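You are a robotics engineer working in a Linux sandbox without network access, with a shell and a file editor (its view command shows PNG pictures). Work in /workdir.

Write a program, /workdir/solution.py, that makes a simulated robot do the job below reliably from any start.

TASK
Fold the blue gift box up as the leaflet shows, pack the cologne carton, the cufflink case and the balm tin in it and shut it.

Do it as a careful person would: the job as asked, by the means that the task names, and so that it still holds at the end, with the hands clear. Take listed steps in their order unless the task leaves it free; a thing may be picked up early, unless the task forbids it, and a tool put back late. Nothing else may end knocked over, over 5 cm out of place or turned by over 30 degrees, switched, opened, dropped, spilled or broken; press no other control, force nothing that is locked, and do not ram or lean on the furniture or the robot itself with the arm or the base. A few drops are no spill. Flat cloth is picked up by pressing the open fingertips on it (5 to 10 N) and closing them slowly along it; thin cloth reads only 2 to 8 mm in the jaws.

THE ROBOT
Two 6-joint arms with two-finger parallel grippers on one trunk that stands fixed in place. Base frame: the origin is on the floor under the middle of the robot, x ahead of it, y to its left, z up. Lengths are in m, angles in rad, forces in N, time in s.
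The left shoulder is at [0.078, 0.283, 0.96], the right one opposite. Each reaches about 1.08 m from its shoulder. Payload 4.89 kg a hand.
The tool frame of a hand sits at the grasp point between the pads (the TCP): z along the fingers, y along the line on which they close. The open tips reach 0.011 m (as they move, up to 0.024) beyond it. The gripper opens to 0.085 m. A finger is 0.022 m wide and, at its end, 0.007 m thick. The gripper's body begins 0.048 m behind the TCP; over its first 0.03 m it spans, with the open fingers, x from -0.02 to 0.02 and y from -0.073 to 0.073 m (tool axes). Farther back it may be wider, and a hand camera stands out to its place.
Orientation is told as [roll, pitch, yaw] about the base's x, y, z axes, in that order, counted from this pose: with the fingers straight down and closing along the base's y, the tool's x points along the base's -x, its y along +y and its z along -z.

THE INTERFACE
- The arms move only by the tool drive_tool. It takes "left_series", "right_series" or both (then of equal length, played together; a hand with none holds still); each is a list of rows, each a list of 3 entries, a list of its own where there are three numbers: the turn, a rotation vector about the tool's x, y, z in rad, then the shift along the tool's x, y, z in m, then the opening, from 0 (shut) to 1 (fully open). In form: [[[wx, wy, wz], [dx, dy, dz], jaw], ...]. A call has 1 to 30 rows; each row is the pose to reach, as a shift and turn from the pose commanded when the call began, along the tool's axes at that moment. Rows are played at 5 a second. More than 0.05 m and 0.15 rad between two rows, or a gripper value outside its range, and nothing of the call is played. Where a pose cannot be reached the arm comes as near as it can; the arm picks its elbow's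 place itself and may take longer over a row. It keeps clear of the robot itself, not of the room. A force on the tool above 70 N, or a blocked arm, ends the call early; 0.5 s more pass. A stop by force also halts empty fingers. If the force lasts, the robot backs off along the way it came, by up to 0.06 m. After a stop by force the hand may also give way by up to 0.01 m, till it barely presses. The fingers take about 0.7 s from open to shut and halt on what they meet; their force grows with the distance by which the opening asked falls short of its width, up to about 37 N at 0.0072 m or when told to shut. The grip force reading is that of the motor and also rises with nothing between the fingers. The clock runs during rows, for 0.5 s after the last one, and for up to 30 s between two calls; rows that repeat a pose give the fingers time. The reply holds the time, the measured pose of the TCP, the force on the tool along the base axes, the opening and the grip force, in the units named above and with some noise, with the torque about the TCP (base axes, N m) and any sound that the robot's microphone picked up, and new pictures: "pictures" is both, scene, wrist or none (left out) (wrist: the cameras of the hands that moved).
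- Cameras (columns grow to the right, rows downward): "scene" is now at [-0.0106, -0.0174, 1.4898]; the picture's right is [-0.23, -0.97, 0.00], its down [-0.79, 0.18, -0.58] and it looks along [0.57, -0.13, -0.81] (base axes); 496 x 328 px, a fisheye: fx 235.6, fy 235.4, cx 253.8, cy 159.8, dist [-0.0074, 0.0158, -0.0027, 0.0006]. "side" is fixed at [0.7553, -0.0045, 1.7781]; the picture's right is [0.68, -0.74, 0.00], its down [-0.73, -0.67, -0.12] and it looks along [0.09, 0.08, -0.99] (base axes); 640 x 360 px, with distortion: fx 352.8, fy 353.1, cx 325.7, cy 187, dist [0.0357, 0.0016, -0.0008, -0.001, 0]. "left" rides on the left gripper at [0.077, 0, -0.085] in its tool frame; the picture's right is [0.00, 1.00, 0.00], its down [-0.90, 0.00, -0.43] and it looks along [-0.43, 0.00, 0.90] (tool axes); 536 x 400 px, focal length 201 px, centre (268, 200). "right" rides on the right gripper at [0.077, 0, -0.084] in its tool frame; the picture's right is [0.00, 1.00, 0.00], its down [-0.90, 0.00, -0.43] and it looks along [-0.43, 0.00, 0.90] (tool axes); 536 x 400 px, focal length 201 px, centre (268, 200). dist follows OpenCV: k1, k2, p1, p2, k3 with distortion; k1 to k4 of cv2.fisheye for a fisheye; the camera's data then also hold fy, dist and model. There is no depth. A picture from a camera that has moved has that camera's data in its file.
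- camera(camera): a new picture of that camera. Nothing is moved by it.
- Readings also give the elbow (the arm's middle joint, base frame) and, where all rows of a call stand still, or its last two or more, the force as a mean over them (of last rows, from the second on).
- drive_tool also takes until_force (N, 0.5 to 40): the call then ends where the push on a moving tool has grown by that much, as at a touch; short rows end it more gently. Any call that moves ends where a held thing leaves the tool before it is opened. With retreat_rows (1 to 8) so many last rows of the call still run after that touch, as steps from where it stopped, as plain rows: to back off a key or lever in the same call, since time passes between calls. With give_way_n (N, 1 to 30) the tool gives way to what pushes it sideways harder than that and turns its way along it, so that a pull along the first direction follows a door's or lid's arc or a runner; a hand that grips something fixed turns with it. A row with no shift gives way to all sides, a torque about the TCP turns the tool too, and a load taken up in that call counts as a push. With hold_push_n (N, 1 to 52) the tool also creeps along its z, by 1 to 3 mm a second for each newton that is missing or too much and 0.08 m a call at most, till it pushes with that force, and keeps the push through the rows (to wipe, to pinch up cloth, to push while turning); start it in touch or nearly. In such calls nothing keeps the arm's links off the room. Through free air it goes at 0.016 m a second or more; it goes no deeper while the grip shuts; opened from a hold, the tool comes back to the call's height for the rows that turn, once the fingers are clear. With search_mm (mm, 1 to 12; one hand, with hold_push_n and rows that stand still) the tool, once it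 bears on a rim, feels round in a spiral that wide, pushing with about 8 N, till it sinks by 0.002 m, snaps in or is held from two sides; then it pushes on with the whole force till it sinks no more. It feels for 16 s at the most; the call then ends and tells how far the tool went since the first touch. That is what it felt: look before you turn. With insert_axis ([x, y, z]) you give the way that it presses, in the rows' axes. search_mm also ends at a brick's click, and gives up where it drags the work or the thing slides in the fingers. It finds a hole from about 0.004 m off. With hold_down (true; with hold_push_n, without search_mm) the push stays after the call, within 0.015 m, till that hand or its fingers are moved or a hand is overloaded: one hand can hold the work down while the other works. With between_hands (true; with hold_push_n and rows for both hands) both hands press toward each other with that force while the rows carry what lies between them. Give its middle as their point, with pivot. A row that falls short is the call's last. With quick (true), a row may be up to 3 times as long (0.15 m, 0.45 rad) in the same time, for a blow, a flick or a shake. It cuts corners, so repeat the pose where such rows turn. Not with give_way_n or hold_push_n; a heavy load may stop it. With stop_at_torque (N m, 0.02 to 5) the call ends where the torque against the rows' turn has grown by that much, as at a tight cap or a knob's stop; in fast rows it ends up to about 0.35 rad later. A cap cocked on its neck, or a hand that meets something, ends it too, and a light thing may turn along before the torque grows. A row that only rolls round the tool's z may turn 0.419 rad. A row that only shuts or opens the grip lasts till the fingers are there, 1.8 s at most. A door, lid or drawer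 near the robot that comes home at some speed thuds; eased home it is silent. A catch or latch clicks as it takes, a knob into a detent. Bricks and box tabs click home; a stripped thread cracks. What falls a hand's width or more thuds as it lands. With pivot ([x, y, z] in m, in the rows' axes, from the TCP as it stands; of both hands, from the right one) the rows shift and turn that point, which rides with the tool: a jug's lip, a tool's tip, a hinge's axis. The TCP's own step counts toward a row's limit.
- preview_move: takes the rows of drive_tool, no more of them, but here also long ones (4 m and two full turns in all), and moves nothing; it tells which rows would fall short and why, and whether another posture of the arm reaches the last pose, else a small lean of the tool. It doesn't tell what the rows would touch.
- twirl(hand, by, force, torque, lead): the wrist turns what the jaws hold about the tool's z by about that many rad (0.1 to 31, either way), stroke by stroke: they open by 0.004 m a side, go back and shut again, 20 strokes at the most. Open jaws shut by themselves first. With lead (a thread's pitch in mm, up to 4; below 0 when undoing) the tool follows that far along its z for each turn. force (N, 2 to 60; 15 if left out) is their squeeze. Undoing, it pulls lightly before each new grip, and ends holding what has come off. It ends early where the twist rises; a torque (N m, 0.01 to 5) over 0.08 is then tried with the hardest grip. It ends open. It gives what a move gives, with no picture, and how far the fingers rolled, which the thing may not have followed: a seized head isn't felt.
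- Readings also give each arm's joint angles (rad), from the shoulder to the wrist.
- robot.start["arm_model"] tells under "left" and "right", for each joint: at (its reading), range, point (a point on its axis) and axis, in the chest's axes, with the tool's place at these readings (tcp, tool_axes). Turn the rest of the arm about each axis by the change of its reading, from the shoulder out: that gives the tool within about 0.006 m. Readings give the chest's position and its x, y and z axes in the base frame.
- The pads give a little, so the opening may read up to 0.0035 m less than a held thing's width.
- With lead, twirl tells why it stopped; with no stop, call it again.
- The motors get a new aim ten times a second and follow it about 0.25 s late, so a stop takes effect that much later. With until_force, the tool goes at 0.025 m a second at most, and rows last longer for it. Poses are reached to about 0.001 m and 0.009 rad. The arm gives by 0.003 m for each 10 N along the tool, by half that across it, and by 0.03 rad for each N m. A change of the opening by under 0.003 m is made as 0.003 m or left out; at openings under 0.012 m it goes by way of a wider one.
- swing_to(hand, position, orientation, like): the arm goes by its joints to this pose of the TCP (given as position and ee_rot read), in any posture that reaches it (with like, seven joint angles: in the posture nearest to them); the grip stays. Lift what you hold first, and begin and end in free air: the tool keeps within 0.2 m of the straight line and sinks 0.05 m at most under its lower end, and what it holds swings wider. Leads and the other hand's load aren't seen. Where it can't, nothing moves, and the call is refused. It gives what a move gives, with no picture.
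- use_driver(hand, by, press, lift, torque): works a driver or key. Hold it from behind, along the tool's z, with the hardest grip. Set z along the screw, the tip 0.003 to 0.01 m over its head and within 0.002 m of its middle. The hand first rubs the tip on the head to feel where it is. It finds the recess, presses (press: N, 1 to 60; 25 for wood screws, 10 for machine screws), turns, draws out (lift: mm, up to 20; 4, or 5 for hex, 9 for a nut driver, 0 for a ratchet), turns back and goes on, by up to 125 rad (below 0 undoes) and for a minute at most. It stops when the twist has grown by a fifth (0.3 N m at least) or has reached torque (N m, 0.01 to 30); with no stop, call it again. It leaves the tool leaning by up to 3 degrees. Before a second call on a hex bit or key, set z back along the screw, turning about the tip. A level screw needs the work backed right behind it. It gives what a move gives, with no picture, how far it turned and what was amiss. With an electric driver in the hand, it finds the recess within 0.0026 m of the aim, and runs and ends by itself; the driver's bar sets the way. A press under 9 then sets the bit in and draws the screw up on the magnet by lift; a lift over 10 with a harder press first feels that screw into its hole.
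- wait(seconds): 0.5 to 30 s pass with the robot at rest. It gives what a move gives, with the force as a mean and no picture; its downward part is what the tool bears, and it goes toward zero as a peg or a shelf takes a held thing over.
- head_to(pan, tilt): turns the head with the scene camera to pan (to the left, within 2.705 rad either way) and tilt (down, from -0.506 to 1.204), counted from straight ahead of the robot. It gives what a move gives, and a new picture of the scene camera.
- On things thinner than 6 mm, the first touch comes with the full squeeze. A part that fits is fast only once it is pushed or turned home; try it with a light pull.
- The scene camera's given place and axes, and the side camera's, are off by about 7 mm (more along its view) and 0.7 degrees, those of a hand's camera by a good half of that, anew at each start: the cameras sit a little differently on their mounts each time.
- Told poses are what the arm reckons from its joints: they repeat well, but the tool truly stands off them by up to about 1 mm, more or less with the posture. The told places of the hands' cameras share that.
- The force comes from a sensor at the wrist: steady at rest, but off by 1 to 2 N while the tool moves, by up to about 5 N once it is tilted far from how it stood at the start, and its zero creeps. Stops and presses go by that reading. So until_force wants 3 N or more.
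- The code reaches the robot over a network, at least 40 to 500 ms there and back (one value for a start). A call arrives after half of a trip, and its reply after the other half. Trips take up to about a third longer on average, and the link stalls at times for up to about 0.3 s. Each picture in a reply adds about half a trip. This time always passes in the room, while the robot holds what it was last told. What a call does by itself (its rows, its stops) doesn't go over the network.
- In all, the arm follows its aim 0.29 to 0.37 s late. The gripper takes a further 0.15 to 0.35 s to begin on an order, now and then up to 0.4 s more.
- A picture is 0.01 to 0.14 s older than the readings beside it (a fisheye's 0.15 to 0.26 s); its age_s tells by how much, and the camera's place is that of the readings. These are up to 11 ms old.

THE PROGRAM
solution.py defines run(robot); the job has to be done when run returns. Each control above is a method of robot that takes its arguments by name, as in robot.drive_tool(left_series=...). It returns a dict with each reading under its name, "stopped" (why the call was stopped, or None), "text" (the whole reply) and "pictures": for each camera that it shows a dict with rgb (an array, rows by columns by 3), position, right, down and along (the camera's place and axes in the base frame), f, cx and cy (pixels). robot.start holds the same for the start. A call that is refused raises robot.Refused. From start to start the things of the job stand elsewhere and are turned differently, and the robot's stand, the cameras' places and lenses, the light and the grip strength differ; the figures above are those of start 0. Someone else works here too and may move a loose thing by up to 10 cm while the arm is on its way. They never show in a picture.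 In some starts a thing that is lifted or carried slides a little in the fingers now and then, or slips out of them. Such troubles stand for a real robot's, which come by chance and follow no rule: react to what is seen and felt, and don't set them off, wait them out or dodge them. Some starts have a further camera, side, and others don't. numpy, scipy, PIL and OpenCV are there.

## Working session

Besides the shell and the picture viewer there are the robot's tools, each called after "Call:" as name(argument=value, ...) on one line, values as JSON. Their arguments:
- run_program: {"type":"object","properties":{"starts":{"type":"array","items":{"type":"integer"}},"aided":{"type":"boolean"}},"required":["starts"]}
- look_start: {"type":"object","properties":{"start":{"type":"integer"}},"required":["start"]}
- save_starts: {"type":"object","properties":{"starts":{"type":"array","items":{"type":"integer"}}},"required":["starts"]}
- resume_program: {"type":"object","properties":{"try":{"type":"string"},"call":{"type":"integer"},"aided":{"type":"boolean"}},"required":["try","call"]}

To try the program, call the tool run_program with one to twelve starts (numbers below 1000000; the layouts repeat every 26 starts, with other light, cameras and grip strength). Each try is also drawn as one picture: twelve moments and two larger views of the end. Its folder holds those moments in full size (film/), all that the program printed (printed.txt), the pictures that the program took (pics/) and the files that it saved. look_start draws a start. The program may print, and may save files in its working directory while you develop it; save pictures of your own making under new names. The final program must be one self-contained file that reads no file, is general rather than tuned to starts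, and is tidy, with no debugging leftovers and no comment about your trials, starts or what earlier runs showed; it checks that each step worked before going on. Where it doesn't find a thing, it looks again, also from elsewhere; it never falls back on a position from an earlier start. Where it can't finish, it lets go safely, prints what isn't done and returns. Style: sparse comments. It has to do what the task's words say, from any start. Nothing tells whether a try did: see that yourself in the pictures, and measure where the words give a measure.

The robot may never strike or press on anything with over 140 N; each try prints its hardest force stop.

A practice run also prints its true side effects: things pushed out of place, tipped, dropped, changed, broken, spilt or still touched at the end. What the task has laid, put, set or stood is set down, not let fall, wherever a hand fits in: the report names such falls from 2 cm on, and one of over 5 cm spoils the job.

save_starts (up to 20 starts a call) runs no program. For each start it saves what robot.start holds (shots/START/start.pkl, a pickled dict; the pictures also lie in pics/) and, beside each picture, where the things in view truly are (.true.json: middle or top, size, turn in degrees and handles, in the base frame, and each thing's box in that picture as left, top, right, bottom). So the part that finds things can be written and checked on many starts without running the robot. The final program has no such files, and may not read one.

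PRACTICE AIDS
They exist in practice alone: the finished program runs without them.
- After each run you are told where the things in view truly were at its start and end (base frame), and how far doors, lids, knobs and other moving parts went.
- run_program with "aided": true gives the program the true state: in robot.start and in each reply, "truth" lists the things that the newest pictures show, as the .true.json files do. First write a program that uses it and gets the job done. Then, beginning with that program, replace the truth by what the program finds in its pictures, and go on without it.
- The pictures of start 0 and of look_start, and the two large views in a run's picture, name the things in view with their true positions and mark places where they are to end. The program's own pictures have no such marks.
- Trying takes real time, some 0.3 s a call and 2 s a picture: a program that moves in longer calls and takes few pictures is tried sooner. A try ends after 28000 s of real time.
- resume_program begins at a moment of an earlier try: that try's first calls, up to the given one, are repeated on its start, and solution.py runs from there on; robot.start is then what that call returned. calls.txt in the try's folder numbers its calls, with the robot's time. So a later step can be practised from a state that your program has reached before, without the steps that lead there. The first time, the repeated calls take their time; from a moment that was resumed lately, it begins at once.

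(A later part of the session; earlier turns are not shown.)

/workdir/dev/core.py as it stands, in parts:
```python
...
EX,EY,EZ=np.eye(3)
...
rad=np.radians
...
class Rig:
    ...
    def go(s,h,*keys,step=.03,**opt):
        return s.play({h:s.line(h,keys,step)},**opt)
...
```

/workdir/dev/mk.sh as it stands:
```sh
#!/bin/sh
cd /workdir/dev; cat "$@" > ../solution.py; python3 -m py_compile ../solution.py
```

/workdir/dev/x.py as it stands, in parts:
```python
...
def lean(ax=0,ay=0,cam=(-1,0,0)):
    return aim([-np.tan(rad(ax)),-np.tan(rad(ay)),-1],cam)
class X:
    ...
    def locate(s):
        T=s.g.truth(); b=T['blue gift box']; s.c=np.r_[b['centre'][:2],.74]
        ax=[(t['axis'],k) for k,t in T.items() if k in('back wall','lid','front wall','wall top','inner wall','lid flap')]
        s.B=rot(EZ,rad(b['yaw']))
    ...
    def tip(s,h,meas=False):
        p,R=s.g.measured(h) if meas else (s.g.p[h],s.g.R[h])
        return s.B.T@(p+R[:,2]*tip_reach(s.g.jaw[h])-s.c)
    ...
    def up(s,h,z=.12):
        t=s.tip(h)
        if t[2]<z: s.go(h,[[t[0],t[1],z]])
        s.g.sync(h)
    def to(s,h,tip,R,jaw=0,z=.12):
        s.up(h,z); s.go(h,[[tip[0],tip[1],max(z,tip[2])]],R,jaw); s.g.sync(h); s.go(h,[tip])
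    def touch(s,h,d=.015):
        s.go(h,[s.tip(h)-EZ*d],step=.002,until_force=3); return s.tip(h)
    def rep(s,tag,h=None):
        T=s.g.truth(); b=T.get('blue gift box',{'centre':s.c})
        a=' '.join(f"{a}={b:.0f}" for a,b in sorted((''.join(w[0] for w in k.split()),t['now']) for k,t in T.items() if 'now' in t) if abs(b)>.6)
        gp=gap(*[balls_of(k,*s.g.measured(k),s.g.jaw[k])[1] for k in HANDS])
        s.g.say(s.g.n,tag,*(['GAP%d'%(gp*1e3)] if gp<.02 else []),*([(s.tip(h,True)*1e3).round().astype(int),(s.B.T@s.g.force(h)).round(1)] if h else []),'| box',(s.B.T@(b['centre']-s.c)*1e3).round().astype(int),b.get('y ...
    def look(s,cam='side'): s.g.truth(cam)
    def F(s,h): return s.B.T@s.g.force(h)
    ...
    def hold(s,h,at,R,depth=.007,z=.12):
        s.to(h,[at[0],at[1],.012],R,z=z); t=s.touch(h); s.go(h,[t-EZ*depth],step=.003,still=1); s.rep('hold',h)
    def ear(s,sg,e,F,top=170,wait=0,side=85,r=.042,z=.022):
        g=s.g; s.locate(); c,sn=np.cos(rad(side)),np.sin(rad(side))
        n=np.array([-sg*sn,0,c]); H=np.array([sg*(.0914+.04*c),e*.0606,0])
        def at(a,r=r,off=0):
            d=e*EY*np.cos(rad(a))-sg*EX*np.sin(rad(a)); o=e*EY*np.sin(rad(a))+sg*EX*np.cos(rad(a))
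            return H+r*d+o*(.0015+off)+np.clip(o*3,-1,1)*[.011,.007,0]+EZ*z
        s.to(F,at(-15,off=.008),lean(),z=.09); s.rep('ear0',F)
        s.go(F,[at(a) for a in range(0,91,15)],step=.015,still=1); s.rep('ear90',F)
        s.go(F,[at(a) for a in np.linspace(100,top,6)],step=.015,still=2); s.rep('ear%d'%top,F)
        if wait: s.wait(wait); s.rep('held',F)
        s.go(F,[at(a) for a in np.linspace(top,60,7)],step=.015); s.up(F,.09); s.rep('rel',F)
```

Call:
resume_program(try="015_start15", call=57, aided=true)

```text
start 15: the program ran to its end; ended at 362 s after 31 calls; force stops 0; side effects: gift box back is still touched; picture: runs/016_start15/film.png
truly, at the start (base frame, m): blue gift box middle [0.592, -0.046, 0.741], turned -10.0 degrees; cologne carton middle [0.808, -0.024, 0.751], turned 67.0 degrees; blue gift box inside top [0.592, -0.044, 0.743], turned -10.0 degrees; cufflink case middle [0.386, 0.066, 0.751], turned 143.0 degrees; balm tin middle [0.929, -0.083, 0.75], turned 164.0 degrees; blue gift box inner wall middle [0.566, -0.193, 0.741], turned to -0.0 degrees (shut 90.0, open 0.0); blue gift box wall top middle [0.571, -0.164, 0.741], turned to -0.0 degrees (shut 90.0, open 0.0); blue gift box right front ear middle [0.693, -0.154, 0.741], turned to -0.0 degrees (shut 90.0, open 0.0); blue gift box front wall middle [0.576, -0.135, 0.741], turned to -0.0 degrees (shut 90.0, open 0.0); blue gift box left lid wing middle [0.518, 0.149, 0.741], turned to 0.0 degrees (shut 90.0, open 0.0); blue gift box lid middle [0.622, 0.128, 0.741], turned to -0.0 degrees (shut 90.0, open 0.0); blue gift box left back ear middle [0.491, 0.063, 0.741], turned to 0.0 degrees (shut 90.0, open 0.0); blue gift box lid flap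 middle [0.636, 0.208, 0.741], turned to -0.0 degrees (shut 90.0, open 0.0); blue gift box back wall middle [0.607, 0.044, 0.741], turned to -0.0 degrees (shut 90.0, open 0.0); blue gift box right side middle [0.708, -0.066, 0.741], turned to -0.0 degrees (shut 90.0, open 0.0); blue gift box left front ear middle [0.46, -0.114, 0.741], turned to -0.0 degrees (shut 90.0, open 0.0)
truly, at the end (base frame, m): blue gift box middle [0.598, -0.046, 0.742], turned -10.0 degrees; cologne carton middle [0.808, -0.024, 0.751], turned 67.0 degrees; blue gift box inside top [0.598, -0.044, 0.743], turned -10.0 degrees; cufflink case middle [0.386, 0.066, 0.751], turned 143.0 degrees; balm tin middle [0.929, -0.083, 0.75], turned 164.0 degrees; blue gift box back wall middle [0.614, 0.043, 0.741], turned to 0.1 degrees (shut 90.0, open 0.0); blue gift box lid middle [0.629, 0.128, 0.742], turned to 0.1 degrees (shut 90.0, open 0.0); blue gift box right front ear middle [0.657, -0.119, 0.776], turned to 88.0 degrees (shut 90.0, open 0.0); blue gift box right back ear middle [0.712, 0.025, 0.767], turned to -0.7 degrees (shut 90.0, open 0.0); blue gift box left back ear middle [0.511, 0.06, 0.765], turned to -9.4 degrees (shut 90.0, open 0.0); blue gift box right side middle [0.695, -0.063, 0.767], turned to 73.5 degrees (shut 90.0, open 0.0); blue gift box right lid wing middle [0.734, 0.112, 0.742], turned to 0.0 degrees (shut 90.0, open 0.0); blue gift box left lid wing middle [0.524, 0.149, 0.742], turned to 0.0 degrees (shut 90.0, open 0.0); blue gift box front wall middle [0.582, -0.135, 0.742], turned to -0.4 degrees (shut 90.0, open 0.0); blue gift box wall top middle [0.577, -0.165, 0.742], turned to 0.0 degrees (shut 90.0, open 0.0); blue gift box inner wall middle [0.572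, -0.194, 0.742], turned to 0.0 degrees (shut 90.0, open 0.0)
truly, parts that move: blue gift box inner wall turns from 90 (shut) to 0 (open) degrees: -0 at the start, -0 to -0 on the way, 0 at the end; blue gift box wall top turns from 90 (shut) to 0 (open) degrees: -0 at the start, -0 to -0 on the way, 0 at the end; blue gift box right front ear turns from 90 (shut) to 0 (open) degrees: -0 at the start, -6.9 to 147.5 on the way, 88 at the end; blue gift box front wall turns from 90 (shut) to 0 (open) degrees: -0 at the start, -1.4 to 0.1 on the way, -0.4 at the end; blue gift box left lid wing turns from 90 (shut) to 0 (open) degrees: 0 at the start, 0 to 0 on the way, 0 at the end; blue gift box lid turns from 90 (shut) to 0 (open) degrees: -0 at the start, -0 to 0.1 on the way, 0.1 at the end; blue gift box left back ear turns from 90 (shut) to 0 (open) degrees: 0 at the start, -25.7 to 0 on the way, -9.4 at the end; blue gift box lid flap turns from 90 (shut) to 0 (open) degrees: -0 at the start, -0 to -0 on the way, 0 at the end
```

```bash
cd /workdir; dev/lg
```

```text
runs/016_start15
4 hold [  0 100   4] [-4.4  1.8 14.1] | box [0 0 1] -10.0 0 lbe=-10 ls=83 rbe=-1 rfe=-1 rs=82
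6 ear0 [-126  -93   23] [ 0.1 -0.1  0.2] | box [0 0 1] -10.0 0 lbe=-10 lfe=-10 ls=83 rbe=-1 rs=82
7 ear90 [-53 -69  22] [-0.2 -1.4  0.3] | box [1 0 2] -10.0 1 lbe=-10 lfe=101 ls=92 rbe=-1
8 ear170 [-75 -23  22] [ 0.8 -0.8 -0.1] | box [1 0 1] -10.0 0 lbe=-10 lfe=169 ls=73 rbe=-1 rs=82
10 rel [-70 -91  90] [-0.4 -0.3 -0.8] | box [1 0 1] -10.0 0 lbe=-10 lfe=90 ls=73 rbe=-1 rs=82
11 later | box [1 0 1] -10.0 0 lbe=-10 lfe=90 ls=73 rbe=-1 rs=82
14 ear0 [125 -94  23] [-0.2 -0.   0.2] | box [0 0 1] -10.0 0 lbe=-9 rbe=-1 rfe=-1 rs=82
15 ear90 [ 52 -69  23] [ 0.7 -1.4  0.4] | box [0 0 2] -10.0 1 fw=-1 lbe=-9 lfe=90 rbe=-1 rfe=101 rs=92
16 ear150 [ 61 -32  23] [-0.7 -0.9  0.1] | box [0 0 2] -10.0 0 fw=-1 lbe=-9 lfe=90 rbe=-1 rfe=148 rs=79
17 held [ 61 -32  23] [-0.6 -0.7  0.2] | box [0 0 2] -10.0 0 fw=-1 lbe=-9 lfe=90 rbe=-1 rfe=147 rs=79
19 rel [ 69 -90  90] [ 0.1  0.1 -0.1] | box [0 0 2] -10.0 0 lbe=-9 rbe=-1 rfe=88 rs=78
20 later | box [0 0 2] -10.0 0 lbe=-9 rbe=-1 rfe=88 rs=78
23 ear0 [125 -93  23] [ 0.2 -0.3  0.4] | box [0 0 2] -10.0 0 lbe=-9 rbe=-1 rfe=88 rs=78
24 ear90 [ 53 -69  23] [ 0.3 -0.6 -0.2] | box [0 0 2] -10.0 0 lbe=-9 lfe=90 rbe=-1 rfe=98 rs=78
25 ear150 [ 61 -32  23] [-0.6 -0.5  0. ] | box [0 0 2] -10.0 0 lbe=-9 lfe=90 rbe=-1 rfe=146 rs=74
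28 held [ 61 -32  23] [-0.7 -0.4  0.3] | box [0 0 2] -10.0 0 lbe=-9 lfe=90 rbe=-1 rfe=146 rs=74
30 rel [ 69 -90  91] [-0.4 -0.4 -0.6] | box [0 0 2] -10.0 0 lbe=-9 rbe=-1 rfe=88 rs=74
31 end | box [0 0 2] -10.0 0 lbe=-9 rbe=-1 rfe=88 rs=74
```

```bash
cd /workdir
python3 - <<'E'
s=open('/workdir/dev/x.py').read()
s=s.replace("side=85,r=.042,z=.022","side=85,r=.042,z=.008")
s+='''    def nudge(s,sg,F):
        s.locate(); s.to(F,[sg*.125,-.03,.035],lean(),z=.09)
        s.go(F,[[sg*.103,-.03,.035]],step=.01,still=1); s.go(F,[[sg*.12,-.03,.035]]); s.up(F,.09); s.rep('nudge',F)
    def front(s,F='right',K='left'):
        g=s.g; s.locate(); u=EY; H=np.array([0,-.064,.0015]); L=.1105
        s.up(F); s.up(K); s.to(K,[0,.025,.02],lean(0,35))
        s.to(F,H-u*(L+.011+.01)+EZ*.006,lean(cam=-EY)); z0=s.touch(F)[2]
        tk=s.touch(K); s.go(K,[tk-EZ*.014],step=.003,still=2); s.rep('hold',K)
        t=s.tip(F)+u*.005; f0=s.F(F)
        for i in range(10):
            t=t+u*.002; s.go(F,[t],still=2); f=-(s.F(F)-f0)@u
            if f>4: break
        s.rep('edge',F); t=t+u*(9-f)*.0003
        for seg in([0,1,2.5,4],[6,8,10],[13,16,19],[22,25,28],[31,34,37,40]):
            s.go(F,[t+u*L*(1-np.cos(rad(a)))+EZ*L*np.sin(rad(a)) for a in seg],still=1); s.rep('lift',F)
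            r=u*np.cos(rad(seg[-1]))-EZ*np.sin(rad(seg[-1])); f=-(s.F(F)-f0)@r
            t=t+r*np.clip((8-f)*.0003,-.002,.002)
        s.go(F,[s.tip(F)-u*.04],step=.01); s.locate(); H[2]+=z0
        arc=lambda a,r:H-u*(r*np.cos(rad(a))+.011)+EZ*r*np.sin(rad(a))
        s.go(K,[s.tip(K)+EZ*.005])
        s.go(F,[arc(5,L+.01)]); s.rep('rel',F)
        for seg in([12,18,24,30],[36,42,48],[54,60,66],[72,78,84],[88,92]):
            s.go(F,[arc(a,L-.002)-EZ*.016 for a in seg],step=.008,still=1); s.rep('push',F)
        s.go(F,[arc(a,.1) for a in(80,60,45)]+[arc(40,.15)],step=.015); s.rep('rel',F)
    def roll(s,F='right',K='left'):
        g=s.g; s.locate(); w=.062; R=lean()
        def at(y,z,w=w): return [0,y-.007-w/2,z]
        s.go(F,[at(-.17,.06)],R,w/.085,still=3)
        s.go(F,[at(-.0655-.095*np.cos(rad(a)),.095*np.sin(rad(a))) for a in range(40,91,10)],step=.01,still=1); s.rep('up',F)
        for seg in([80,70],[60,50],[40,30],[20,10],[0]):
            s.go(F,[at(-.061+(.048-a/90*.008)*np.cos(rad(a)),.056+.04*np.sin(rad(a))) for a in seg],step=.005,still=1); s.rep('over',F)
        for z in(.046,.036,.026,.016):
            s.go(F,[at(-.013,z)],step=.005,still=1); s.rep('down',F)
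        s.look()
        for w in(.054,.046,.038,.030,.022,.014,.008):
            s.go(F,[[0,-.0655+w/2-(w-.008)*.2,.016]],jaw=w/.085,still=3); s.rep('shut %.1f'%(g.last[F+'_grip_width']*1e3),F)
        s.go(F,[[0,-.0606,.016]],jaw=0,still=4); s.rep('shut %.1f'%(g.last[F+'_grip_width']*1e3),F)
        s.go(F,[[0,-.0606,.016]],jaw=.4,still=4); s.up(F); s.rep('rel',F)
'''
open('/workdir/dev/x.py','w').write(s)
E
cat > dev/r.py <<'E'
def run(robot):
    x=X(robot)
    x.hold('left',[0,.1],lean(0,25))
    x.ear(-1,-1,'right',160,15)
    x.ear(1,-1,'right',160,15)
    x.front()
    x.roll()
    x.look(); x.rep('end')
E
dev/mk.sh core.py kin.py x.py r.py
```

```text
(no output)
```

Call:
resume_program(try="015_start15", call=57, aided=true)

```text
start 15: the program ran to its end; ended at 324 s after 67 calls; force stops 0; side effects: gift box is still touched; picture: runs/017_start15/film.png
truly, at the start (base frame, m): blue gift box middle [0.592, -0.046, 0.741], turned -10.0 degrees; cologne carton middle [0.808, -0.024, 0.751], turned 67.0 degrees; blue gift box inside top [0.592, -0.044, 0.743], turned -10.0 degrees; cufflink case middle [0.386, 0.066, 0.751], turned 143.0 degrees; balm tin middle [0.929, -0.083, 0.75], turned 164.0 degrees; blue gift box inner wall middle [0.566, -0.193, 0.741], turned to -0.0 degrees (shut 90.0, open 0.0); blue gift box wall top middle [0.571, -0.164, 0.741], turned to -0.0 degrees (shut 90.0, open 0.0); blue gift box right front ear middle [0.693, -0.154, 0.741], turned to -0.0 degrees (shut 90.0, open 0.0); blue gift box front wall middle [0.576, -0.135, 0.741], turned to -0.0 degrees (shut 90.0, open 0.0); blue gift box left lid wing middle [0.518, 0.149, 0.741], turned to 0.0 degrees (shut 90.0, open 0.0);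 blue gift box lid middle [0.622, 0.128, 0.741], turned to -0.0 degrees (shut 90.0, open 0.0); blue gift box left back ear middle [0.491, 0.063, 0.741], turned to 0.0 degrees (shut 90.0, open 0.0); blue gift box lid flap middle [0.636, 0.208, 0.741], turned to -0.0 degrees (shut 90.0, open 0.0); blue gift box back wall middle [0.607, 0.044, 0.741], turned to -0.0 degrees (shut 90.0, open 0.0); blue gift box right side middle [0.708, -0.066, 0.741], turned to -0.0 degrees (shut 90.0, open 0.0); blue gift box left front ear middle [0.46, -0.114, 0.741], turned to -0.0 degrees (shut 90.0, open 0.0)
truly, at the end (base frame, m): blue gift box middle [0.62, 0.031, 0.741], turned -3.0 degrees; cologne carton middle [0.808, -0.024, 0.751], turned 67.0 degrees; blue gift box inside top [0.62, 0.032, 0.743], turned -3.0 degrees; cufflink case middle [0.386, 0.066, 0.751], turned 143.0 degrees; balm tin middle [0.929, -0.083, 0.75], turned 164.0 degrees; blue gift box back wall middle [0.625, 0.121, 0.742], turned to 0.0 degrees (shut 90.0, open 0.0); blue gift box inner wall middle [0.616, -0.054, 0.817], turned to 1.5 degrees (shut 90.0, open 0.0); blue gift box wall top middle [0.616, -0.062, 0.789], turned to 48.1 degrees (shut 90.0, open 0.0); blue gift box right side middle [0.715, 0.026, 0.768], turned to 82.5 degrees (shut 90.0, open 0.0); blue gift box right back ear middle [0.72, 0.116, 0.768], turned to -0.6 degrees (shut 90.0, open 0.0); blue gift box left side middle [0.516, 0.036, 0.765], turned to 60.4 degrees (shut 90.0, open 0.0); blue gift box right front ear middle [0.684, -0.028, 0.772], turned to 101.0 degrees (shut 90.0, open 0.0); blue gift box front wall middle [0.616, -0.048, 0.764], turned to 56.4 degrees (shut 90.0, open 0.0); blue gift box left back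 ear middle [0.518, 0.126, 0.763], turned to -6.3 degrees (shut 90.0, open 0.0); blue gift box left front ear middle [0.538, -0.03, 0.779], turned to 81.5 degrees (shut 90.0, open 0.0); blue gift box lid middle [0.629, 0.207, 0.742], turned to -0.0 degrees (shut 90.0, open 0.0)
truly, parts that move: blue gift box inner wall turns from 90 (shut) to 0 (open) degrees: -0 at the start, -0.9 to 14.5 on the way, 1.5 at the end; blue gift box wall top turns from 90 (shut) to 0 (open) degrees: -0 at the start, -0 to 82.9 on the way, 48.1 at the end; blue gift box right front ear turns from 90 (shut) to 0 (open) degrees: -0 at the start, -0.7 to 172 on the way, 101 at the end; blue gift box front wall turns from 90 (shut) to 0 (open) degrees: -0 at the start, -7.7 to 99.8 on the way, 56.4 at the end; blue gift box left lid wing turns from 90 (shut) to 0 (open) degrees: 0 at the start, 0 to 0.1 on the way, 0.1 at the end; blue gift box lid turns from 90 (shut) to 0 (open) degrees: -0 at the start, -0 to 0.1 on the way, -0 at the end; blue gift box left back ear turns from 90 (shut) to 0 (open) degrees: 0 at the start, -9.5 to 0 on the way, -6.3 at the end; blue gift box lid flap turns from 90 (shut) to 0 (open) degrees: -0 at the start, -0 to -0 on the way, 0 at the end
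```

```bash
cd /workdir; dev/lg
```

```text
runs/017_start15
4 hold [  1 100   3] [-3.9  1.9 14.2] | box [0 0 1] -10.0 0 lbe=-10 ls=83 rbe=-1 rfe=-1 rs=82
6 ear0 [-126  -93    8] [ 0.3 -0.4  0.3] | box [0 0 1] -10.0 0 lbe=-10 lfe=-10 ls=83 rbe=-1
7 ear90 [-53 -73  13] [ -5.6 -17.1  11.7] | box [18 28  4] -5.0 2 bw=2 fw=-8 iw=1 lbe=-10 lfe=39 ls=102 rbe=-1 rs=81 wt=4
8 ear160 [-67 -31  12] [ -0.9 -11.1   9.2] | box [21 57  1] -8.0 0 iw=1 lbe=-10 lfe=37 ls=93 rs=80 wt=1
9 held [-67 -30  12] [-1.2 -9.6  9.5] | box [21 57  1] -8.0 0 iw=1 lbe=-10 lfe=37 ls=93 rs=80 wt=1
11 rel [-71 -90  91] [-0.2 -0.2 -0.4] | box [28 57  1] -4.0 0 iw=1 lbe=-10 lfe=15 ls=83 rs=80 wt=1
13 ear0 [126 -93   8] [ 0.  -0.1  0.3] | box [-1  0  1] -4.0 0 iw=1 lbe=-9 ls=83 rfe=-1 rs=80 wt=1
14 ear90 [ 56 -73  14] [  7.3 -14.6  10.2] | box [-17  20   2] -5.0 0 iw=1 lbe=-9 lfe=15 ls=83 rfe=54 rs=93 wt=1
15 ear160 [ 67 -29   8] [-4.4 -3.3  3.9] | box [-17  24   1] -3.0 0 iw=1 lbe=-9 lfe=15 ls=83 rfe=172 rs=56 wt=1
16 held [ 67 -29   8] [-3.7 -3.   3.8] | box [-17  24   1] -3.0 0 iw=1 lbe=-9 lfe=15 ls=83 rfe=172 rs=56 wt=1
18 rel [ 71 -90  90] [-0.3 -0.6 -0.4] | box [-17  24   1] -3.0 0 iw=1 lbe=-9 lfe=15 ls=83 rfe=104 rs=66 wt=1
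27 hold [ 0 25  4] [-8.8  1.5 30.7] | box [0 0 1] -3.0 0 iw=1 lbe=-9 lfe=15 ls=83 rfe=104 rs=66 wt=1
30 edge [   0 -186    1] [-1.4 -4.2 -0.2] | box [0 0 1] -3.0 0 iw=1 lbe=-9 lfe=15 ls=83 rfe=104 rs=66 wt=1
31 lift [   0 -185    8] [-0.4 -6.9 -0.3] | box [0 0 1] -3.0 0 fw=3 iw=1 lbe=-9 lfe=15 ls=83 rfe=104 rs=66 wt=2
32 lift [   1 -183   20] [-0.9 -7.7  0.2] | box [1 0 1] -3.0 0 fw=5 iw=6 lbe=-9 lfe=16 ls=78 rfe=104 rs=66 wt=6
33 lift [   0 -178   36] [ 1.6 -3.7 -1.4] | box [1 0 1] -3.0 0 fw=9 iw=10 lbe=-9 lfe=18 ls=65 rfe=104 rs=66 wt=11
34 lift [   0 -169   52] [ 1.  -3.9 -1.1] | box [1 1 1] -3.0 0 fw=15 iw=14 lbe=-7 lfe=25 ls=60 rfe=104 rs=66 wt=15
35 lift [   0 -155   70] [-0.2 -3.4 -0.7] | box [1 1 1] -3.0 0 fw=25 iw=14 lbe=-5 lfe=33 ls=49 rfe=104 rs=66 wt=20
38 rel [   0 -195   13] [ 0.2 -0.2  0.3] | box [0 0 1] -3.0 0 fw=5 iw=-1 lbe=-6 lfe=18 ls=66 rfe=104 rs=66 wt=4
39 push [   0 -172   42] [-0.4 -9.8  3.1] | box [0 1 1] -3.0 0 fw=8 iw=13 lbe=-6 lfe=18 ls=66 rfe=104 rs=66 wt=20
40 push [   0 -149   67] [ 1.  -4.   0.3] | box [0 1 1] -3.0 0 fw=18 iw=14 lbe=-6 lfe=29 ls=57 rfe=104 rs=66 wt=36
41 push [   0 -120   85] [ 1.  -3.3 -0.6] | box [0 1 1] -3.0 0 fw=34 iw=14 lbe=-4 lfe=42 ls=44 rfe=104 rs=66 wt=43
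42 push [  0 -87  95] [ 0.4 -3.4  3.2] | box [0 1 1] -3.0 0 fw=54 iw=13 lbe=-3 lfe=66 ls=36 rfe=104 rs=66 wt=46
43 push [  0 -72  96] [-0.3 -2.7  3.1] | box [0 1 1] -3.0 0 fw=64 iw=12 lbe=-3 lfe=78 ls=34 rfe=104 rs=66 wt=46
44 rel [   0 -190   98] [-0.3  0.3  0. ] | box [0 1 1] -3.0 0 fw=29 iw=1 lbe=-6 lfe=43 ls=58 rfe=104 rs=66 wt=24
46 up [   0 -104   96] [ 0.7 -2.3  0. ] | box [ 0 -1  1] -3.0 0 fw=72 iw=6 lbe=-5 lfe=81 ls=52 rfe=104 rs=66 wt=36
47 over [  0 -85  94] [-0.  -1.6  0.9] | box [ 0 -1  1] -3.0 0 fw=84 iw=6 lbe=-5 lfe=94 ls=53 rfe=104 rs=66 wt=35
48 over [  0 -71  88] [-0.8 -1.6  2.4] | box [ 0 -1  1] -3.0 0 fw=90 iw=7 lbe=-6 lfe=105 ls=55 rfe=104 rs=66 wt=39
49 over [  0 -59  78] [ 0.1 -1.   4.6] | box [ 0 -1  1] -3.0 0 fw=98 iw=9 lbe=-6 lfe=121 ls=58 rfe=118 rs=70 wt=42
50 over GAP9 [ -1 -52  67] [-0.7 -0.1  7.4] | box [ 0 -1  1] -3.0 0 fw=100 iw=12 lbe=-6 lfe=134 ls=61 rfe=133 rs=72 wt=52
51 over GAP5 [  0 -49  62] [-2.4  2.8 12.8] | box [ 0 -1  1] -3.0 0 fw=100 iw=13 lbe=-6 lfe=139 ls=62 rfe=138 rs=75 wt=58
52 down GAP1 [  1 -49  51] [0.6 2.8 7.5] | box [ 0 -1  1] -3.0 0 fw=90 iw=12 lbe=-6 lfe=138 ls=62 rfe=130 rs=78 wt=70
53 down GAP0 [  1 -50  39] [0.6 0.7 5.3] | box [ 0 -1  1] -3.0 0 fw=83 iw=11 lbe=-6 lfe=130 ls=61 rfe=114 rs=79 wt=74
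54 down GAP-2 [  0 -50  29] [0.5 1.2 5.6] | box [ 0 -1  1] -3.0 0 fw=83 iw=11 lbe=-6 lfe=130 ls=61 rfe=112 rs=79 wt=75
55 down GAP-5 [  0 -49  21] [-0.1  3.6  9.1] | box [ 0 -1  1] -3.0 0 fw=86 iw=11 lbe=-6 lfe=138 ls=64 rfe=118 rs=81 wt=76
57 shut 71.6 GAP-6 [  0 -47  19] [-0.2  0.1  5.6] | box [ 0 -1  1] -3.0 0 fw=87 iw=11 lbe=-6 lfe=140 ls=65 rfe=120 rs=82 wt=76
58 shut 71.6 GAP-3 [  0 -49  19] [1.1 1.6 5.4] | box [ 0 -1  1] -3.0 0 fw=85 iw=10 lbe=-6 lfe=137 ls=64 rfe=114 rs=82 wt=77
59 shut 71.6 GAP0 [  0 -51  19] [1.2 2.2 5.6] | box [ 0 -1  1] -3.0 0 fw=83 iw=10 lbe=-6 lfe=135 ls=63 rfe=111 rs=82 wt=78
60 shut 71.6 GAP4 [  0 -54  20] [1.8 2.1 5.4] | box [ 0 -1  1] -3.0 0 fw=80 iw=10 lbe=-6 lfe=132 ls=61 rfe=106 rs=82 wt=79
61 shut 71.6 GAP6 [  0 -56  19] [1.8 2.6 5.9] | box [ 0 -1  1] -3.0 0 fw=78 iw=10 lbe=-6 lfe=130 ls=61 rfe=104 rs=82 wt=80
62 shut 71.6 GAP9 [  0 -58  20] [2.  2.9 6.4] | box [ 0 -1  1] -3.0 0 fw=76 iw=10 lbe=-6 lfe=128 ls=60 rfe=102 rs=82 wt=81
63 shut 71.6 GAP12 [  0 -59  20] [1.5 3.6 6.9] | box [ 0 -1  1] -3.0 0 fw=75 iw=10 lbe=-6 lfe=128 ls=60 rfe=100 rs=82 wt=82
64 shut 71.3 GAP13 [  0 -59  19] [1.2 2.  5.4] | box [ 0 -1  1] -3.0 0 fw=75 iw=10 lbe=-6 lfe=129 ls=60 rfe=100 rs=82 wt=83
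66 rel [  0 -60 121] [-0.1 -0.1 -0.5] | box [ 0 -1  1] -3.0 0 fw=56 iw=2 lbe=-6 lfe=82 ls=60 rfe=101 rs=82 wt=48
67 end | box [ 0 -1  1] -3.0 0 fw=56 iw=2 lbe=-6 lfe=82 ls=60 rfe=101 rs=82 wt=48
```

```bash
cd /workdir; python3 - <<'E'
s=open('/workdir/dev/x.py').read()
s=s.replace("side=85,r=.042,z=.008","side=85,r=.042,z=.02")
s=s.replace("+[.011,.007,0]+EZ*z","XX").replace("*[.011,.007,0]+EZ*z","*[.011,.007,0]+EZ*np.interp(a,[90,130],[z,.011])")
s=s[:s.index("    def roll(")]
open('/workdir/dev/x.py','w').write(s)
E
cat > dev/r.py <<'E'
def run(robot):
    x=X(robot)
    x.hold('left',[0,.05],lean(0,35))
    x.ear(-1,-1,'right',160,15)
    x.ear(1,-1,'right',160,15)
    x.nudge(1,'right'); x.nudge(-1,'right')
    x.front()
    x.look('right'); x.rep('end')
E
dev/mk.sh core.py kin.py x.py r.py
```

```text
(no output)
```

Call:
resume_program(try="015_start15", call=57, aided=true)

```text
start 15: the program ran to its end; ended at 292 s after 59 calls; force stops 0; side effects: gift box is still touched; picture: runs/018_start15/film.png
truly, at the start (base frame, m): blue gift box middle [0.592, -0.046, 0.741], turned -10.0 degrees; cologne carton middle [0.808, -0.024, 0.751], turned 67.0 degrees; blue gift box inside top [0.592, -0.044, 0.743], turned -10.0 degrees; cufflink case middle [0.386, 0.066, 0.751], turned 143.0 degrees; balm tin middle [0.929, -0.083, 0.75], turned 164.0 degrees; blue gift box inner wall middle [0.566, -0.193, 0.741], turned to -0.0 degrees (shut 90.0, open 0.0); blue gift box wall top middle [0.571, -0.164, 0.741], turned to -0.0 degrees (shut 90.0, open 0.0); blue gift box right front ear middle [0.693, -0.154, 0.741], turned to -0.0 degrees (shut 90.0, open 0.0); blue gift box front wall middle [0.576, -0.135, 0.741],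 turned to -0.0 degrees (shut 90.0, open 0.0); blue gift box left lid wing middle [0.518, 0.149, 0.741], turned to 0.0 degrees (shut 90.0, open 0.0); blue gift box lid middle [0.622, 0.128, 0.741], turned to -0.0 degrees (shut 90.0, open 0.0); blue gift box left back ear middle [0.491, 0.063, 0.741], turned to 0.0 degrees (shut 90.0, open 0.0); blue gift box lid flap middle [0.636, 0.208, 0.741], turned to -0.0 degrees (shut 90.0, open 0.0); blue gift box back wall middle [0.607, 0.044, 0.741], turned to -0.0 degrees (shut 90.0, open 0.0); blue gift box right side middle [0.708, -0.066, 0.741], turned to -0.0 degrees (shut 90.0, open 0.0); blue gift box left front ear middle [0.46, -0.114, 0.741], turned to -0.0 degrees (shut 90.0, open 0.0)
truly, at the end (base frame, m): blue gift box middle [0.6, -0.044, 0.741], turned -10.0 degrees; cologne carton middle [0.808, -0.024, 0.751], turned 67.0 degrees; blue gift box inside top [0.6, -0.042, 0.743], turned -10.0 degrees; cufflink case middle [0.386, 0.066, 0.751], turned 143.0 degrees; balm tin middle [0.929, -0.083, 0.75], turned 164.0 degrees; blue gift box back wall middle [0.616, 0.046, 0.742], turned to 0.0 degrees (shut 90.0, open 0.0); blue gift box inner wall middle [0.578, -0.167, 0.802], turned to 1.4 degrees (shut 90.0, open 0.0); blue gift box right side middle [0.693, -0.06, 0.768], turned to 82.4 degrees (shut 90.0, open 0.0); blue gift box left side middle [0.507, -0.027, 0.768], turned to 83.4 degrees (shut 90.0, open 0.0); blue gift box left back ear middle [0.518, 0.062, 0.767], turned to -9.4 degrees (shut 90.0, open 0.0); blue gift box wall top middle [0.581, -0.148, 0.78], turned to 5.7 degrees (shut 90.0, open 0.0); blue gift box left front ear middle [0.525, -0.088, 0.771], turned to 98.3 degrees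 (shut 90.0, open 0.0); blue gift box right front ear middle [0.655, -0.112, 0.772], turned to 96.0 degrees (shut 90.0, open 0.0); blue gift box front wall middle [0.585, -0.126, 0.759], turned to 42.2 degrees (shut 90.0, open 0.0); blue gift box lid middle [0.631, 0.13, 0.742], turned to -0.0 degrees (shut 90.0, open 0.0); blue gift box right lid wing middle [0.736, 0.114, 0.742], turned to 0.0 degrees (shut 90.0, open 0.0)
truly, parts that move: blue gift box inner wall turns from 90 (shut) to 0 (open) degrees: -0 at the start, -0 to 13.3 on the way, 1.4 at the end; blue gift box wall top turns from 90 (shut) to 0 (open) degrees: -0 at the start, -0.2 to 16.9 on the way, 5.7 at the end; blue gift box right front ear turns from 90 (shut) to 0 (open) degrees: -0 at the start, -0.7 to 160.2 on the way, 96 at the end; blue gift box front wall turns from 90 (shut) to 0 (open) degrees: -0 at the start, -0 to 87 on the way, 42.2 at the end; blue gift box left lid wing turns from 90 (shut) to 0 (open) degrees: 0 at the start, 0 to 0 on the way, 0 at the end; blue gift box lid turns from 90 (shut) to 0 (open) degrees: -0 at the start, -0 to -0 on the way, -0 at the end; blue gift box left back ear turns from 90 (shut) to 0 (open) degrees: 0 at the start, -9.5 to 0 on the way, -9.4 at the end; blue gift box lid flap turns from 90 (shut) to 0 (open) degrees: -0 at the start, -0 to -0 on the way, -0 at the end
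```

```bash
cd /workdir; dev/lg; ls runs/018*/pics; tail -3 runs/018*/calls.txt
```

```text
runs/018_start15
4 hold [ 1 50  4] [-4.1  1.5 13.5] | box [0 0 1] -10.0 0 lbe=-10 lfe=-10 ls=83 rbe=-1 rfe=-1 rs=82
6 ear0 [-127  -94   21] [-0.1 -0.4  0.1] | box [1 0 1] -10.0 0 lbe=-10 lfe=-10 ls=83 rbe=-1 rs=82
7 ear90 [-53 -69  21] [-0.5 -1.3  0.2] | box [2 1 1] -10.0 0 lbe=-10 lfe=101 ls=92 rbe=-1 rfe=-1 rs=82
8 ear160 [-68 -29  11] [ 0.7 -0.9 -0.1] | box [2 1 1] -10.0 0 lbe=-10 lfe=164 ls=79 rbe=-1 rs=82
9 held [-68 -29  11] [ 0.8 -0.8 -0.2] | box [2 1 1] -10.0 0 lbe=-10 lfe=164 ls=79 rbe=-1 rs=82
11 rel [-70 -90  91] [-0.1 -0.1 -0.7] | box [2 1 1] -10.0 0 lbe=-10 lfe=98 ls=78 rbe=-1 rs=82
14 ear0 [125 -93  20] [ 0.  -0.1  0.3] | box [ 0 -1  1] -10.0 0 lbe=-10 lfe=98 ls=78 rbe=-1 rfe=-1 rs=82
15 ear90 [ 53 -70  20] [ 0.9 -1.5  0.1] | box [0 0 1] -10.0 0 lbe=-10 lfe=98 ls=78 rbe=-1 rfe=101 rs=92
16 ear160 [ 68 -29  12] [-0.7 -0.5 -0.2] | box [0 0 1] -10.0 0 lbe=-9 lfe=98 ls=78 rbe=-1 rfe=160 rs=78
17 held [ 68 -29  12] [-0.6 -0.5 -0.2] | box [ 0 -1  1] -10.0 0 lbe=-9 lfe=98 ls=78 rbe=-1 rfe=160 rs=77
19 rel [ 70 -90  90] [ 0.  -0.1 -0.4] | box [ 0 -1  1] -10.0 0 lbe=-9 lfe=98 ls=78 rbe=-1 rfe=96 rs=77
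25 nudge [120 -30  91] [-0.2 -0.2 -0.5] | box [0 0 1] -10.0 0 lbe=-9 lfe=98 ls=78 rbe=-1 rfe=96 rs=82
31 nudge [-121  -30   91] [-0.1 -0.2 -0.2] | box [0 0 1] -10.0 0 lbe=-9 lfe=98 ls=83 rbe=-1 rfe=96 rs=82
40 hold [ 0 25  4] [-8.6  1.  30.4] | box [0 1 1] -10.0 0 lbe=-9 lfe=98 ls=83 rbe=-1 rfe=96 rs=82
44 edge [   0 -185   -7] [ 0.6 -8.5  1.8] | box [0 1 1] -10.0 0 lbe=-9 lfe=98 ls=83 rbe=-1 rfe=96 rs=82
45 lift [   0 -185    0] [ 1.7 -7.4 -0.3] | box [0 1 1] -10.0 0 fw=3 iw=1 lbe=-9 lfe=98 ls=83 rbe=-1 rfe=96 rs=82 wt=1
46 lift [   0 -183   11] [ 2.1 -8.7  0.6] | box [0 1 1] -10.0 0 fw=5 iw=4 lbe=-9 lfe=98 ls=83 rbe=-1 rfe=96 rs=82 wt=5
47 lift [   0 -178   29] [ 1.2 -6.   0.5] | box [1 1 1] -10.0 0 fw=11 iw=8 lbe=-9 lfe=98 ls=83 rbe=-1 rfe=96 rs=82 wt=9
48 lift [   0 -171   44] [-0.2 -5.4  0.6] | box [1 1 1] -10.0 0 fw=17 iw=11 lbe=-9 lfe=98 ls=83 rbe=-1 rfe=96 rs=82 wt=12
49 lift [   0 -156   63] [-1.2 -5.3  1.5] | box [1 1 1] -10.0 0 fw=27 iw=13 lbe=-9 lfe=98 ls=83 rbe=-1 rfe=96 rs=82 wt=14
52 rel [   0 -195    4] [-0.3 -0.2  0.4] | box [0 0 1] -10.0 0 fw=7 lbe=-9 lfe=98 ls=83 rbe=-1 rfe=96 rs=82
53 push [   1 -173   34] [ -0.6 -11.8   4.2] | box [0 2 1] -10.0 0 fw=13 iw=12 lbe=-9 lfe=98 ls=83 rbe=-1 rfe=96 rs=82 wt=12
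54 push [   1 -149   59] [-0.5 -3.9  1.2] | box [0 2 1] -10.0 0 fw=32 iw=12 lbe=-9 lfe=98 ls=83 rbe=-1 rfe=96 rs=82 wt=17
55 push [   0 -119   77] [ 0.2 -2.5  1. ] | box [0 2 1] -10.0 0 fw=53 iw=10 lbe=-9 lfe=98 ls=83 rbe=-1 rfe=96 rs=82 wt=15
56 push [  0 -87  86] [ 0.  -2.4  1.1] | box [0 2 1] -10.0 0 fw=76 iw=6 lbe=-9 lfe=98 ls=83 rbe=-1 rfe=96 rs=82 wt=11
57 push [  1 -72  86] [ 0.6 -1.8  0. ] | box [0 2 1] -10.0 0 fw=87 iw=5 lbe=-9 lfe=98 ls=83 rbe=-1 rfe=96 rs=82 wt=10
58 rel [   0 -190   90] [-0.2  0.3  0.1] | box [0 1 1] -10.0 0 fw=42 iw=1 lbe=-9 lfe=98 ls=83 rbe=-1 rfe=96 rs=82 wt=6
59 end | box [0 1 1] -10.0 0 fw=42 iw=1 lbe=-9 lfe=98 ls=83 rfe=96 rs=82 wt=6
147_right.json
147_right.png
114 287.6 s drive_tool
115 290.9 s drive_tool
116 291.4 s camera
```

View /workdir/runs/018_start15/pics/147_right.png

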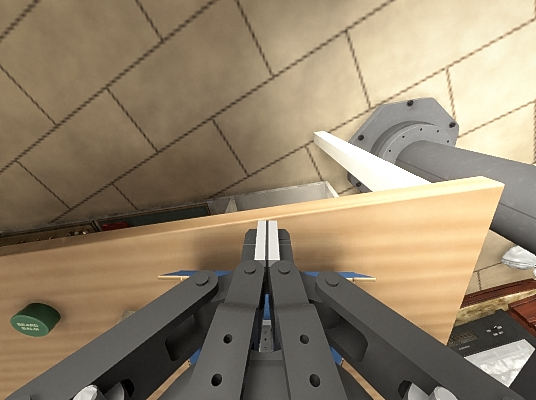

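```bash
cd /workdir; tail -5 dev/x.py; cat dev/r.py
```

```text
        s.go(K,[s.tip(K)+EZ*.005])
        s.go(F,[arc(5,L+.01)]); s.rep('rel',F)
        for seg in([12,18,24,30],[36,42,48],[54,60,66],[72,78,84],[88,92]):
            s.go(F,[arc(a,L-.002)-EZ*.016 for a in seg],step=.008,still=1); s.rep('push',F)
        s.go(F,[arc(a,.1) for a in(80,60,45)]+[arc(40,.15)],step=.015); s.rep('rel',F)
def run(robot):
    x=X(robot)
    x.hold('left',[0,.05],lean(0,35))
    x.ear(-1,-1,'right',160,15)
    x.ear(1,-1,'right',160,15)
    x.nudge(1,'right'); x.nudge(-1,'right')
    x.front()
    x.look('right'); x.rep('end')
```

```bash
cd /workdir; cat >> dev/x.py <<'E'
    def roll(s,F='right',K='left'):
        g=s.g; s.locate(); w=.048; R=lean()
        def at(y,z,w=w): return [0,y-.007-w/2,z]
        s.go(F,[at(-.17,.06)],R,w/.085,still=3); s.rep('w %.1f'%(g.last[F+'_grip_width']*1e3),F)
        s.go(F,[at(-.0655-.095*np.cos(rad(a)),.095*np.sin(rad(a))) for a in range(40,91,10)],step=.01,still=1); s.rep('up',F)
        for seg in([80,70],[60,50],[40,30],[20,10],[0]):
            s.go(F,[at(-.061+.04*np.cos(rad(a)),.056+.038*np.sin(rad(a))) for a in seg],step=.005,still=1); s.rep('over %.1f'%(g.last[F+'_grip_width']*1e3),F)
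        for z in(.048,.040,.032,.024,.016):
            s.go(F,[at(-.021,z)],step=.005,still=1); s.rep('down %.1f'%(g.last[F+'_grip_width']*1e3),F)
        s.look(F)
        for w in(.040,.032,.024,.016,.008):
            s.go(F,[[0,-.0655+w/2-(w-.008)*.25,.016]],jaw=w/.085,still=3); s.rep('shut %.1f'%(g.last[F+'_grip_width']*1e3),F)
        s.go(F,[[0,-.0606,.016]],jaw=0,still=4); s.rep('shut %.1f'%(g.last[F+'_grip_width']*1e3),F)
        s.go(F,[[0,-.0606,.016]],jaw=.4,still=4); s.up(F); s.rep('rel',F)
E
cat > dev/r.py <<'E'
def run(robot):
    x=X(robot)
    x.roll()
    x.look('right'); x.rep('end')
E
dev/mk.sh core.py kin.py x.py r.py
```

```text
(no output)
```

Call:
resume_program(try="018_start15", call=115, aided=true)

```text
start 15: the program ran to its end; ended at 339 s after 22 calls; force stops 0; side effects: gift box is still touched; picture: runs/019_start15/film.png
truly, at the start (base frame, m): blue gift box middle [0.592, -0.046, 0.741], turned -10.0 degrees; cologne carton middle [0.808, -0.024, 0.751], turned 67.0 degrees; blue gift box inside top [0.592, -0.044, 0.743], turned -10.0 degrees; cufflink case middle [0.386, 0.066, 0.751], turned 143.0 degrees; balm tin middle [0.929, -0.083, 0.75], turned 164.0 degrees; blue gift box inner wall middle [0.566, -0.193, 0.741], turned to -0.0 degrees (shut 90.0, open 0.0); blue gift box wall top middle [0.571, -0.164, 0.741], turned to -0.0 degrees (shut 90.0, open 0.0); blue gift box right front ear middle [0.693, -0.154, 0.741], turned to -0.0 degrees (shut 90.0, open 0.0); blue gift box front wall middle [0.576, -0.135, 0.741], turned to -0.0 degrees (shut 90.0, open 0.0); blue gift box left lid wing middle [0.518, 0.149, 0.741], turned to 0.0 degrees (shut 90.0, open 0.0); blue gift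 box lid middle [0.622, 0.128, 0.741], turned to -0.0 degrees (shut 90.0, open 0.0); blue gift box left back ear middle [0.491, 0.063, 0.741], turned to 0.0 degrees (shut 90.0, open 0.0); blue gift box lid flap middle [0.636, 0.208, 0.741], turned to -0.0 degrees (shut 90.0, open 0.0); blue gift box back wall middle [0.607, 0.044, 0.741], turned to -0.0 degrees (shut 90.0, open 0.0); blue gift box right side middle [0.708, -0.066, 0.741], turned to -0.0 degrees (shut 90.0, open 0.0); blue gift box left front ear middle [0.46, -0.114, 0.741], turned to -0.0 degrees (shut 90.0, open 0.0)
truly, at the end (base frame, m): blue gift box middle [0.599, -0.046, 0.741], turned -10.0 degrees; cologne carton middle [0.808, -0.024, 0.751], turned 67.0 degrees; blue gift box inside top [0.6, -0.045, 0.743], turned -10.0 degrees; cufflink case middle [0.386, 0.066, 0.751], turned 143.0 degrees; balm tin middle [0.929, -0.083, 0.75], turned 164.0 degrees; blue gift box back wall middle [0.615, 0.043, 0.742], turned to 0.0 degrees (shut 90.0, open 0.0); blue gift box inner wall middle [0.587, -0.116, 0.801], turned to 46.2 degrees (shut 90.0, open 0.0); blue gift box wall top middle [0.583, -0.14, 0.787], turned to 55.9 degrees (shut 90.0, open 0.0); blue gift box right side middle [0.693, -0.063, 0.768], turned to 82.5 degrees (shut 90.0, open 0.0); blue gift box left side middle [0.506, -0.03, 0.768], turned to 83.4 degrees (shut 90.0, open 0.0); blue gift box right back ear middle [0.709, 0.026, 0.768], turned to -0.7 degrees (shut 90.0, open 0.0); blue gift box left back ear middle [0.517, 0.059, 0.767], turned to -9.4 degrees (shut 90.0, open 0.0); blue gift box front wall middle [0.585, -0.125, 0.763], turned to 52.8 degrees (shut 90.0, open 0.0); blue gift box right front ear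 middle [0.654, -0.118, 0.772], turned to 88.7 degrees (shut 90.0, open 0.0); blue gift box left front ear middle [0.524, -0.095, 0.771], turned to 88.8 degrees (shut 90.0, open 0.0); blue gift box lid middle [0.63, 0.127, 0.742], turned to -0.0 degrees (shut 90.0, open 0.0)
truly, parts that move: blue gift box inner wall turns from 90 (shut) to 0 (open) degrees: -0 at the start, -0 to 83.9 on the way, 46.2 at the end; blue gift box wall top turns from 90 (shut) to 0 (open) degrees: -0 at the start, -0.2 to 95.9 on the way, 55.9 at the end; blue gift box right front ear turns from 90 (shut) to 0 (open) degrees: -0 at the start, -0.7 to 160.2 on the way, 88.7 at the end; blue gift box front wall turns from 90 (shut) to 0 (open) degrees: -0 at the start, -0 to 92.1 on the way, 52.8 at the end; blue gift box left lid wing turns from 90 (shut) to 0 (open) degrees: 0 at the start, 0 to 0 on the way, 0 at the end; blue gift box lid turns from 90 (shut) to 0 (open) degrees: -0 at the start, -0 to -0 on the way, -0 at the end; blue gift box left back ear turns from 90 (shut) to 0 (open) degrees: 0 at the start, -9.5 to 0 on the way, -9.4 at the end; blue gift box lid flap turns from 90 (shut) to 0 (open) degrees: -0 at the start, -0 to -0 on the way, -0 at the end
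```

```bash
cd /workdir; dev/lg; ls runs/019*/pics; tail -3 runs/019*/calls.txt
```

```text
runs/019_start15
1 w 47.9 [   0 -201   61] [ 0.1 -0.   0.5] | box [0 0 1] -10.0 0 fw=42 iw=1 lbe=-9 lfe=98 ls=83 rbe=-1 rfe=96 rs=82 wt=6
2 up [  0 -97  95] [ 0.5 -1.3 -0.1] | box [0 0 1] -10.0 0 fw=88 iw=3 lbe=-9 lfe=98 ls=83 rbe=-1 rfe=96 rs=82 wt=8
3 over 47.9 [  0 -79  92] [-1.2 -2.8  1.4] | box [0 0 1] -10.0 0 fw=92 iw=9 lbe=-9 lfe=105 ls=83 rbe=-1 rfe=102 rs=82 wt=15
4 over 49.3 [  0 -67  87] [ 0.8 -2.2  3.4] | box [0 0 1] -10.0 0 fw=92 iw=13 lbe=-9 lfe=108 ls=83 rbe=-1 rfe=106 rs=82 wt=22
5 over 49.7 [  0 -57  76] [-0.  -1.5  4.3] | box [0 0 1] -10.0 0 fw=92 iw=13 lbe=-9 lfe=108 ls=83 rbe=-1 rfe=106 rs=82 wt=40
6 over 50.0 GAP14 [  1 -52  65] [0.1 0.1 5.6] | box [0 0 1] -10.0 0 fw=92 iw=13 lbe=-9 lfe=107 ls=83 rbe=-1 rfe=104 rs=82 wt=59
7 over 50.8 GAP10 [  0 -51  60] [-0.8  1.7  7.9] | box [0 0 1] -10.0 0 fw=92 iw=14 lbe=-9 lfe=105 ls=84 rbe=-1 rfe=105 rs=84 wt=66
8 down 50.8 GAP6 [  1 -51  51] [-0.4  2.1  7.8] | box [0 0 1] -10.0 0 fw=91 iw=13 lbe=-9 lfe=106 ls=89 rbe=-1 rfe=105 rs=89 wt=82
9 down 52.9 GAP4 [  1 -50  45] [-1.   5.5 11.4] | box [0 0 1] -10.0 0 fw=91 iw=14 lbe=-9 lfe=104 ls=92 rbe=-1 rfe=103 rs=92 wt=89
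10 down 54.4 GAP1 [  1 -50  35] [-0.6  6.   7.7] | box [0 0 1] -10.0 0 fw=85 iw=32 lbe=-9 lfe=94 ls=92 rbe=-1 rfe=91 rs=91 wt=87
11 down 53.3 GAP-1 [  1 -51  26] [0.4 1.9 4.4] | box [0 0 1] -10.0 0 fw=88 iw=54 lbe=-9 lfe=90 ls=91 rbe=-1 rfe=90 rs=91 wt=88
12 down 50.4 GAP-1 [  0 -52  17] [-0.4  0.9  2.6] | box [0 0 1] -10.0 0 fw=88 iw=50 lbe=-9 lfe=90 ls=90 rbe=-1 rfe=90 rs=90 wt=96
14 shut 40.3 GAP0 [  1 -54  15] [-0.5  3.   0.9] | box [0 0 1] -10.0 0 fw=88 iw=54 lbe=-9 lfe=90 ls=90 rfe=90 rs=90 wt=95
15 shut 32.4 GAP2 [  0 -55  16] [0.1 3.7 0.4] | box [ 0 -1  1] -10.0 0 fw=89 iw=59 lbe=-9 lfe=90 ls=90 rfe=90 rs=90 wt=95
16 shut 25.6 GAP6 [  0 -56  16] [-0.9  4.9  0.3] | box [ 0 -1  1] -10.0 0 fw=89 iw=64 lbe=-9 lfe=90 ls=90 rfe=90 rs=90 wt=96
17 shut 21.6 GAP8 [  0 -57  16] [1.  7.5 0.3] | box [ 0 -2  1] -10.0 0 fw=89 iw=73 lbe=-9 lfe=90 ls=90 rfe=90 rs=90 wt=90
18 shut 19.4 GAP10 [  0 -58  16] [-0.5  8.6  0.4] | box [-1 -2  1] -10.0 0 fw=89 iw=82 lbe=-9 lfe=90 ls=90 rfe=90 rs=90 wt=84
19 shut 19.1 GAP11 [  0 -59  16] [-0.6  6.5  0.4] | box [-1 -2  1] -10.0 0 fw=89 iw=84 lbe=-9 lfe=90 ls=90 rfe=90 rs=90 wt=82
21 rel [  0 -61 120] [ 0.1  0.6 -0.4] | box [-1 -2  1] -10.0 0 fw=53 iw=46 lbe=-9 lfe=89 ls=83 rfe=89 rs=82 wt=56
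22 end | box [-1 -2  1] -10.0 0 fw=53 iw=46 lbe=-9 lfe=89 ls=83 rbe=-1 rfe=89 rs=82 wt=56
162_right.json
162_right.png
172_right.json
172_right.png
135 336.2 s drive_tool
136 338.2 s drive_tool
137 338.6 s camera
```

```bash
cd /workdir; cat > dev/r.py <<'E'
def run(robot):
    x=X(robot); g=x.g; F='right'; g.jaw[F]=0
    t=x.tip(F)
    for dz in(.002,.004,.006,.008,.004,0,-.003):
        x.go(F,[t+EZ*dz],jaw=0,still=3); x.rep('shut %.1f'%(g.last[F+'_grip_width']*1e3),F)
    x.go(F,[t],jaw=.4,still=4); x.up(F); x.rep('rel',F)
    x.look('right'); x.rep('end')
E
dev/mk.sh core.py kin.py x.py r.py
```

```text
(no output)
```

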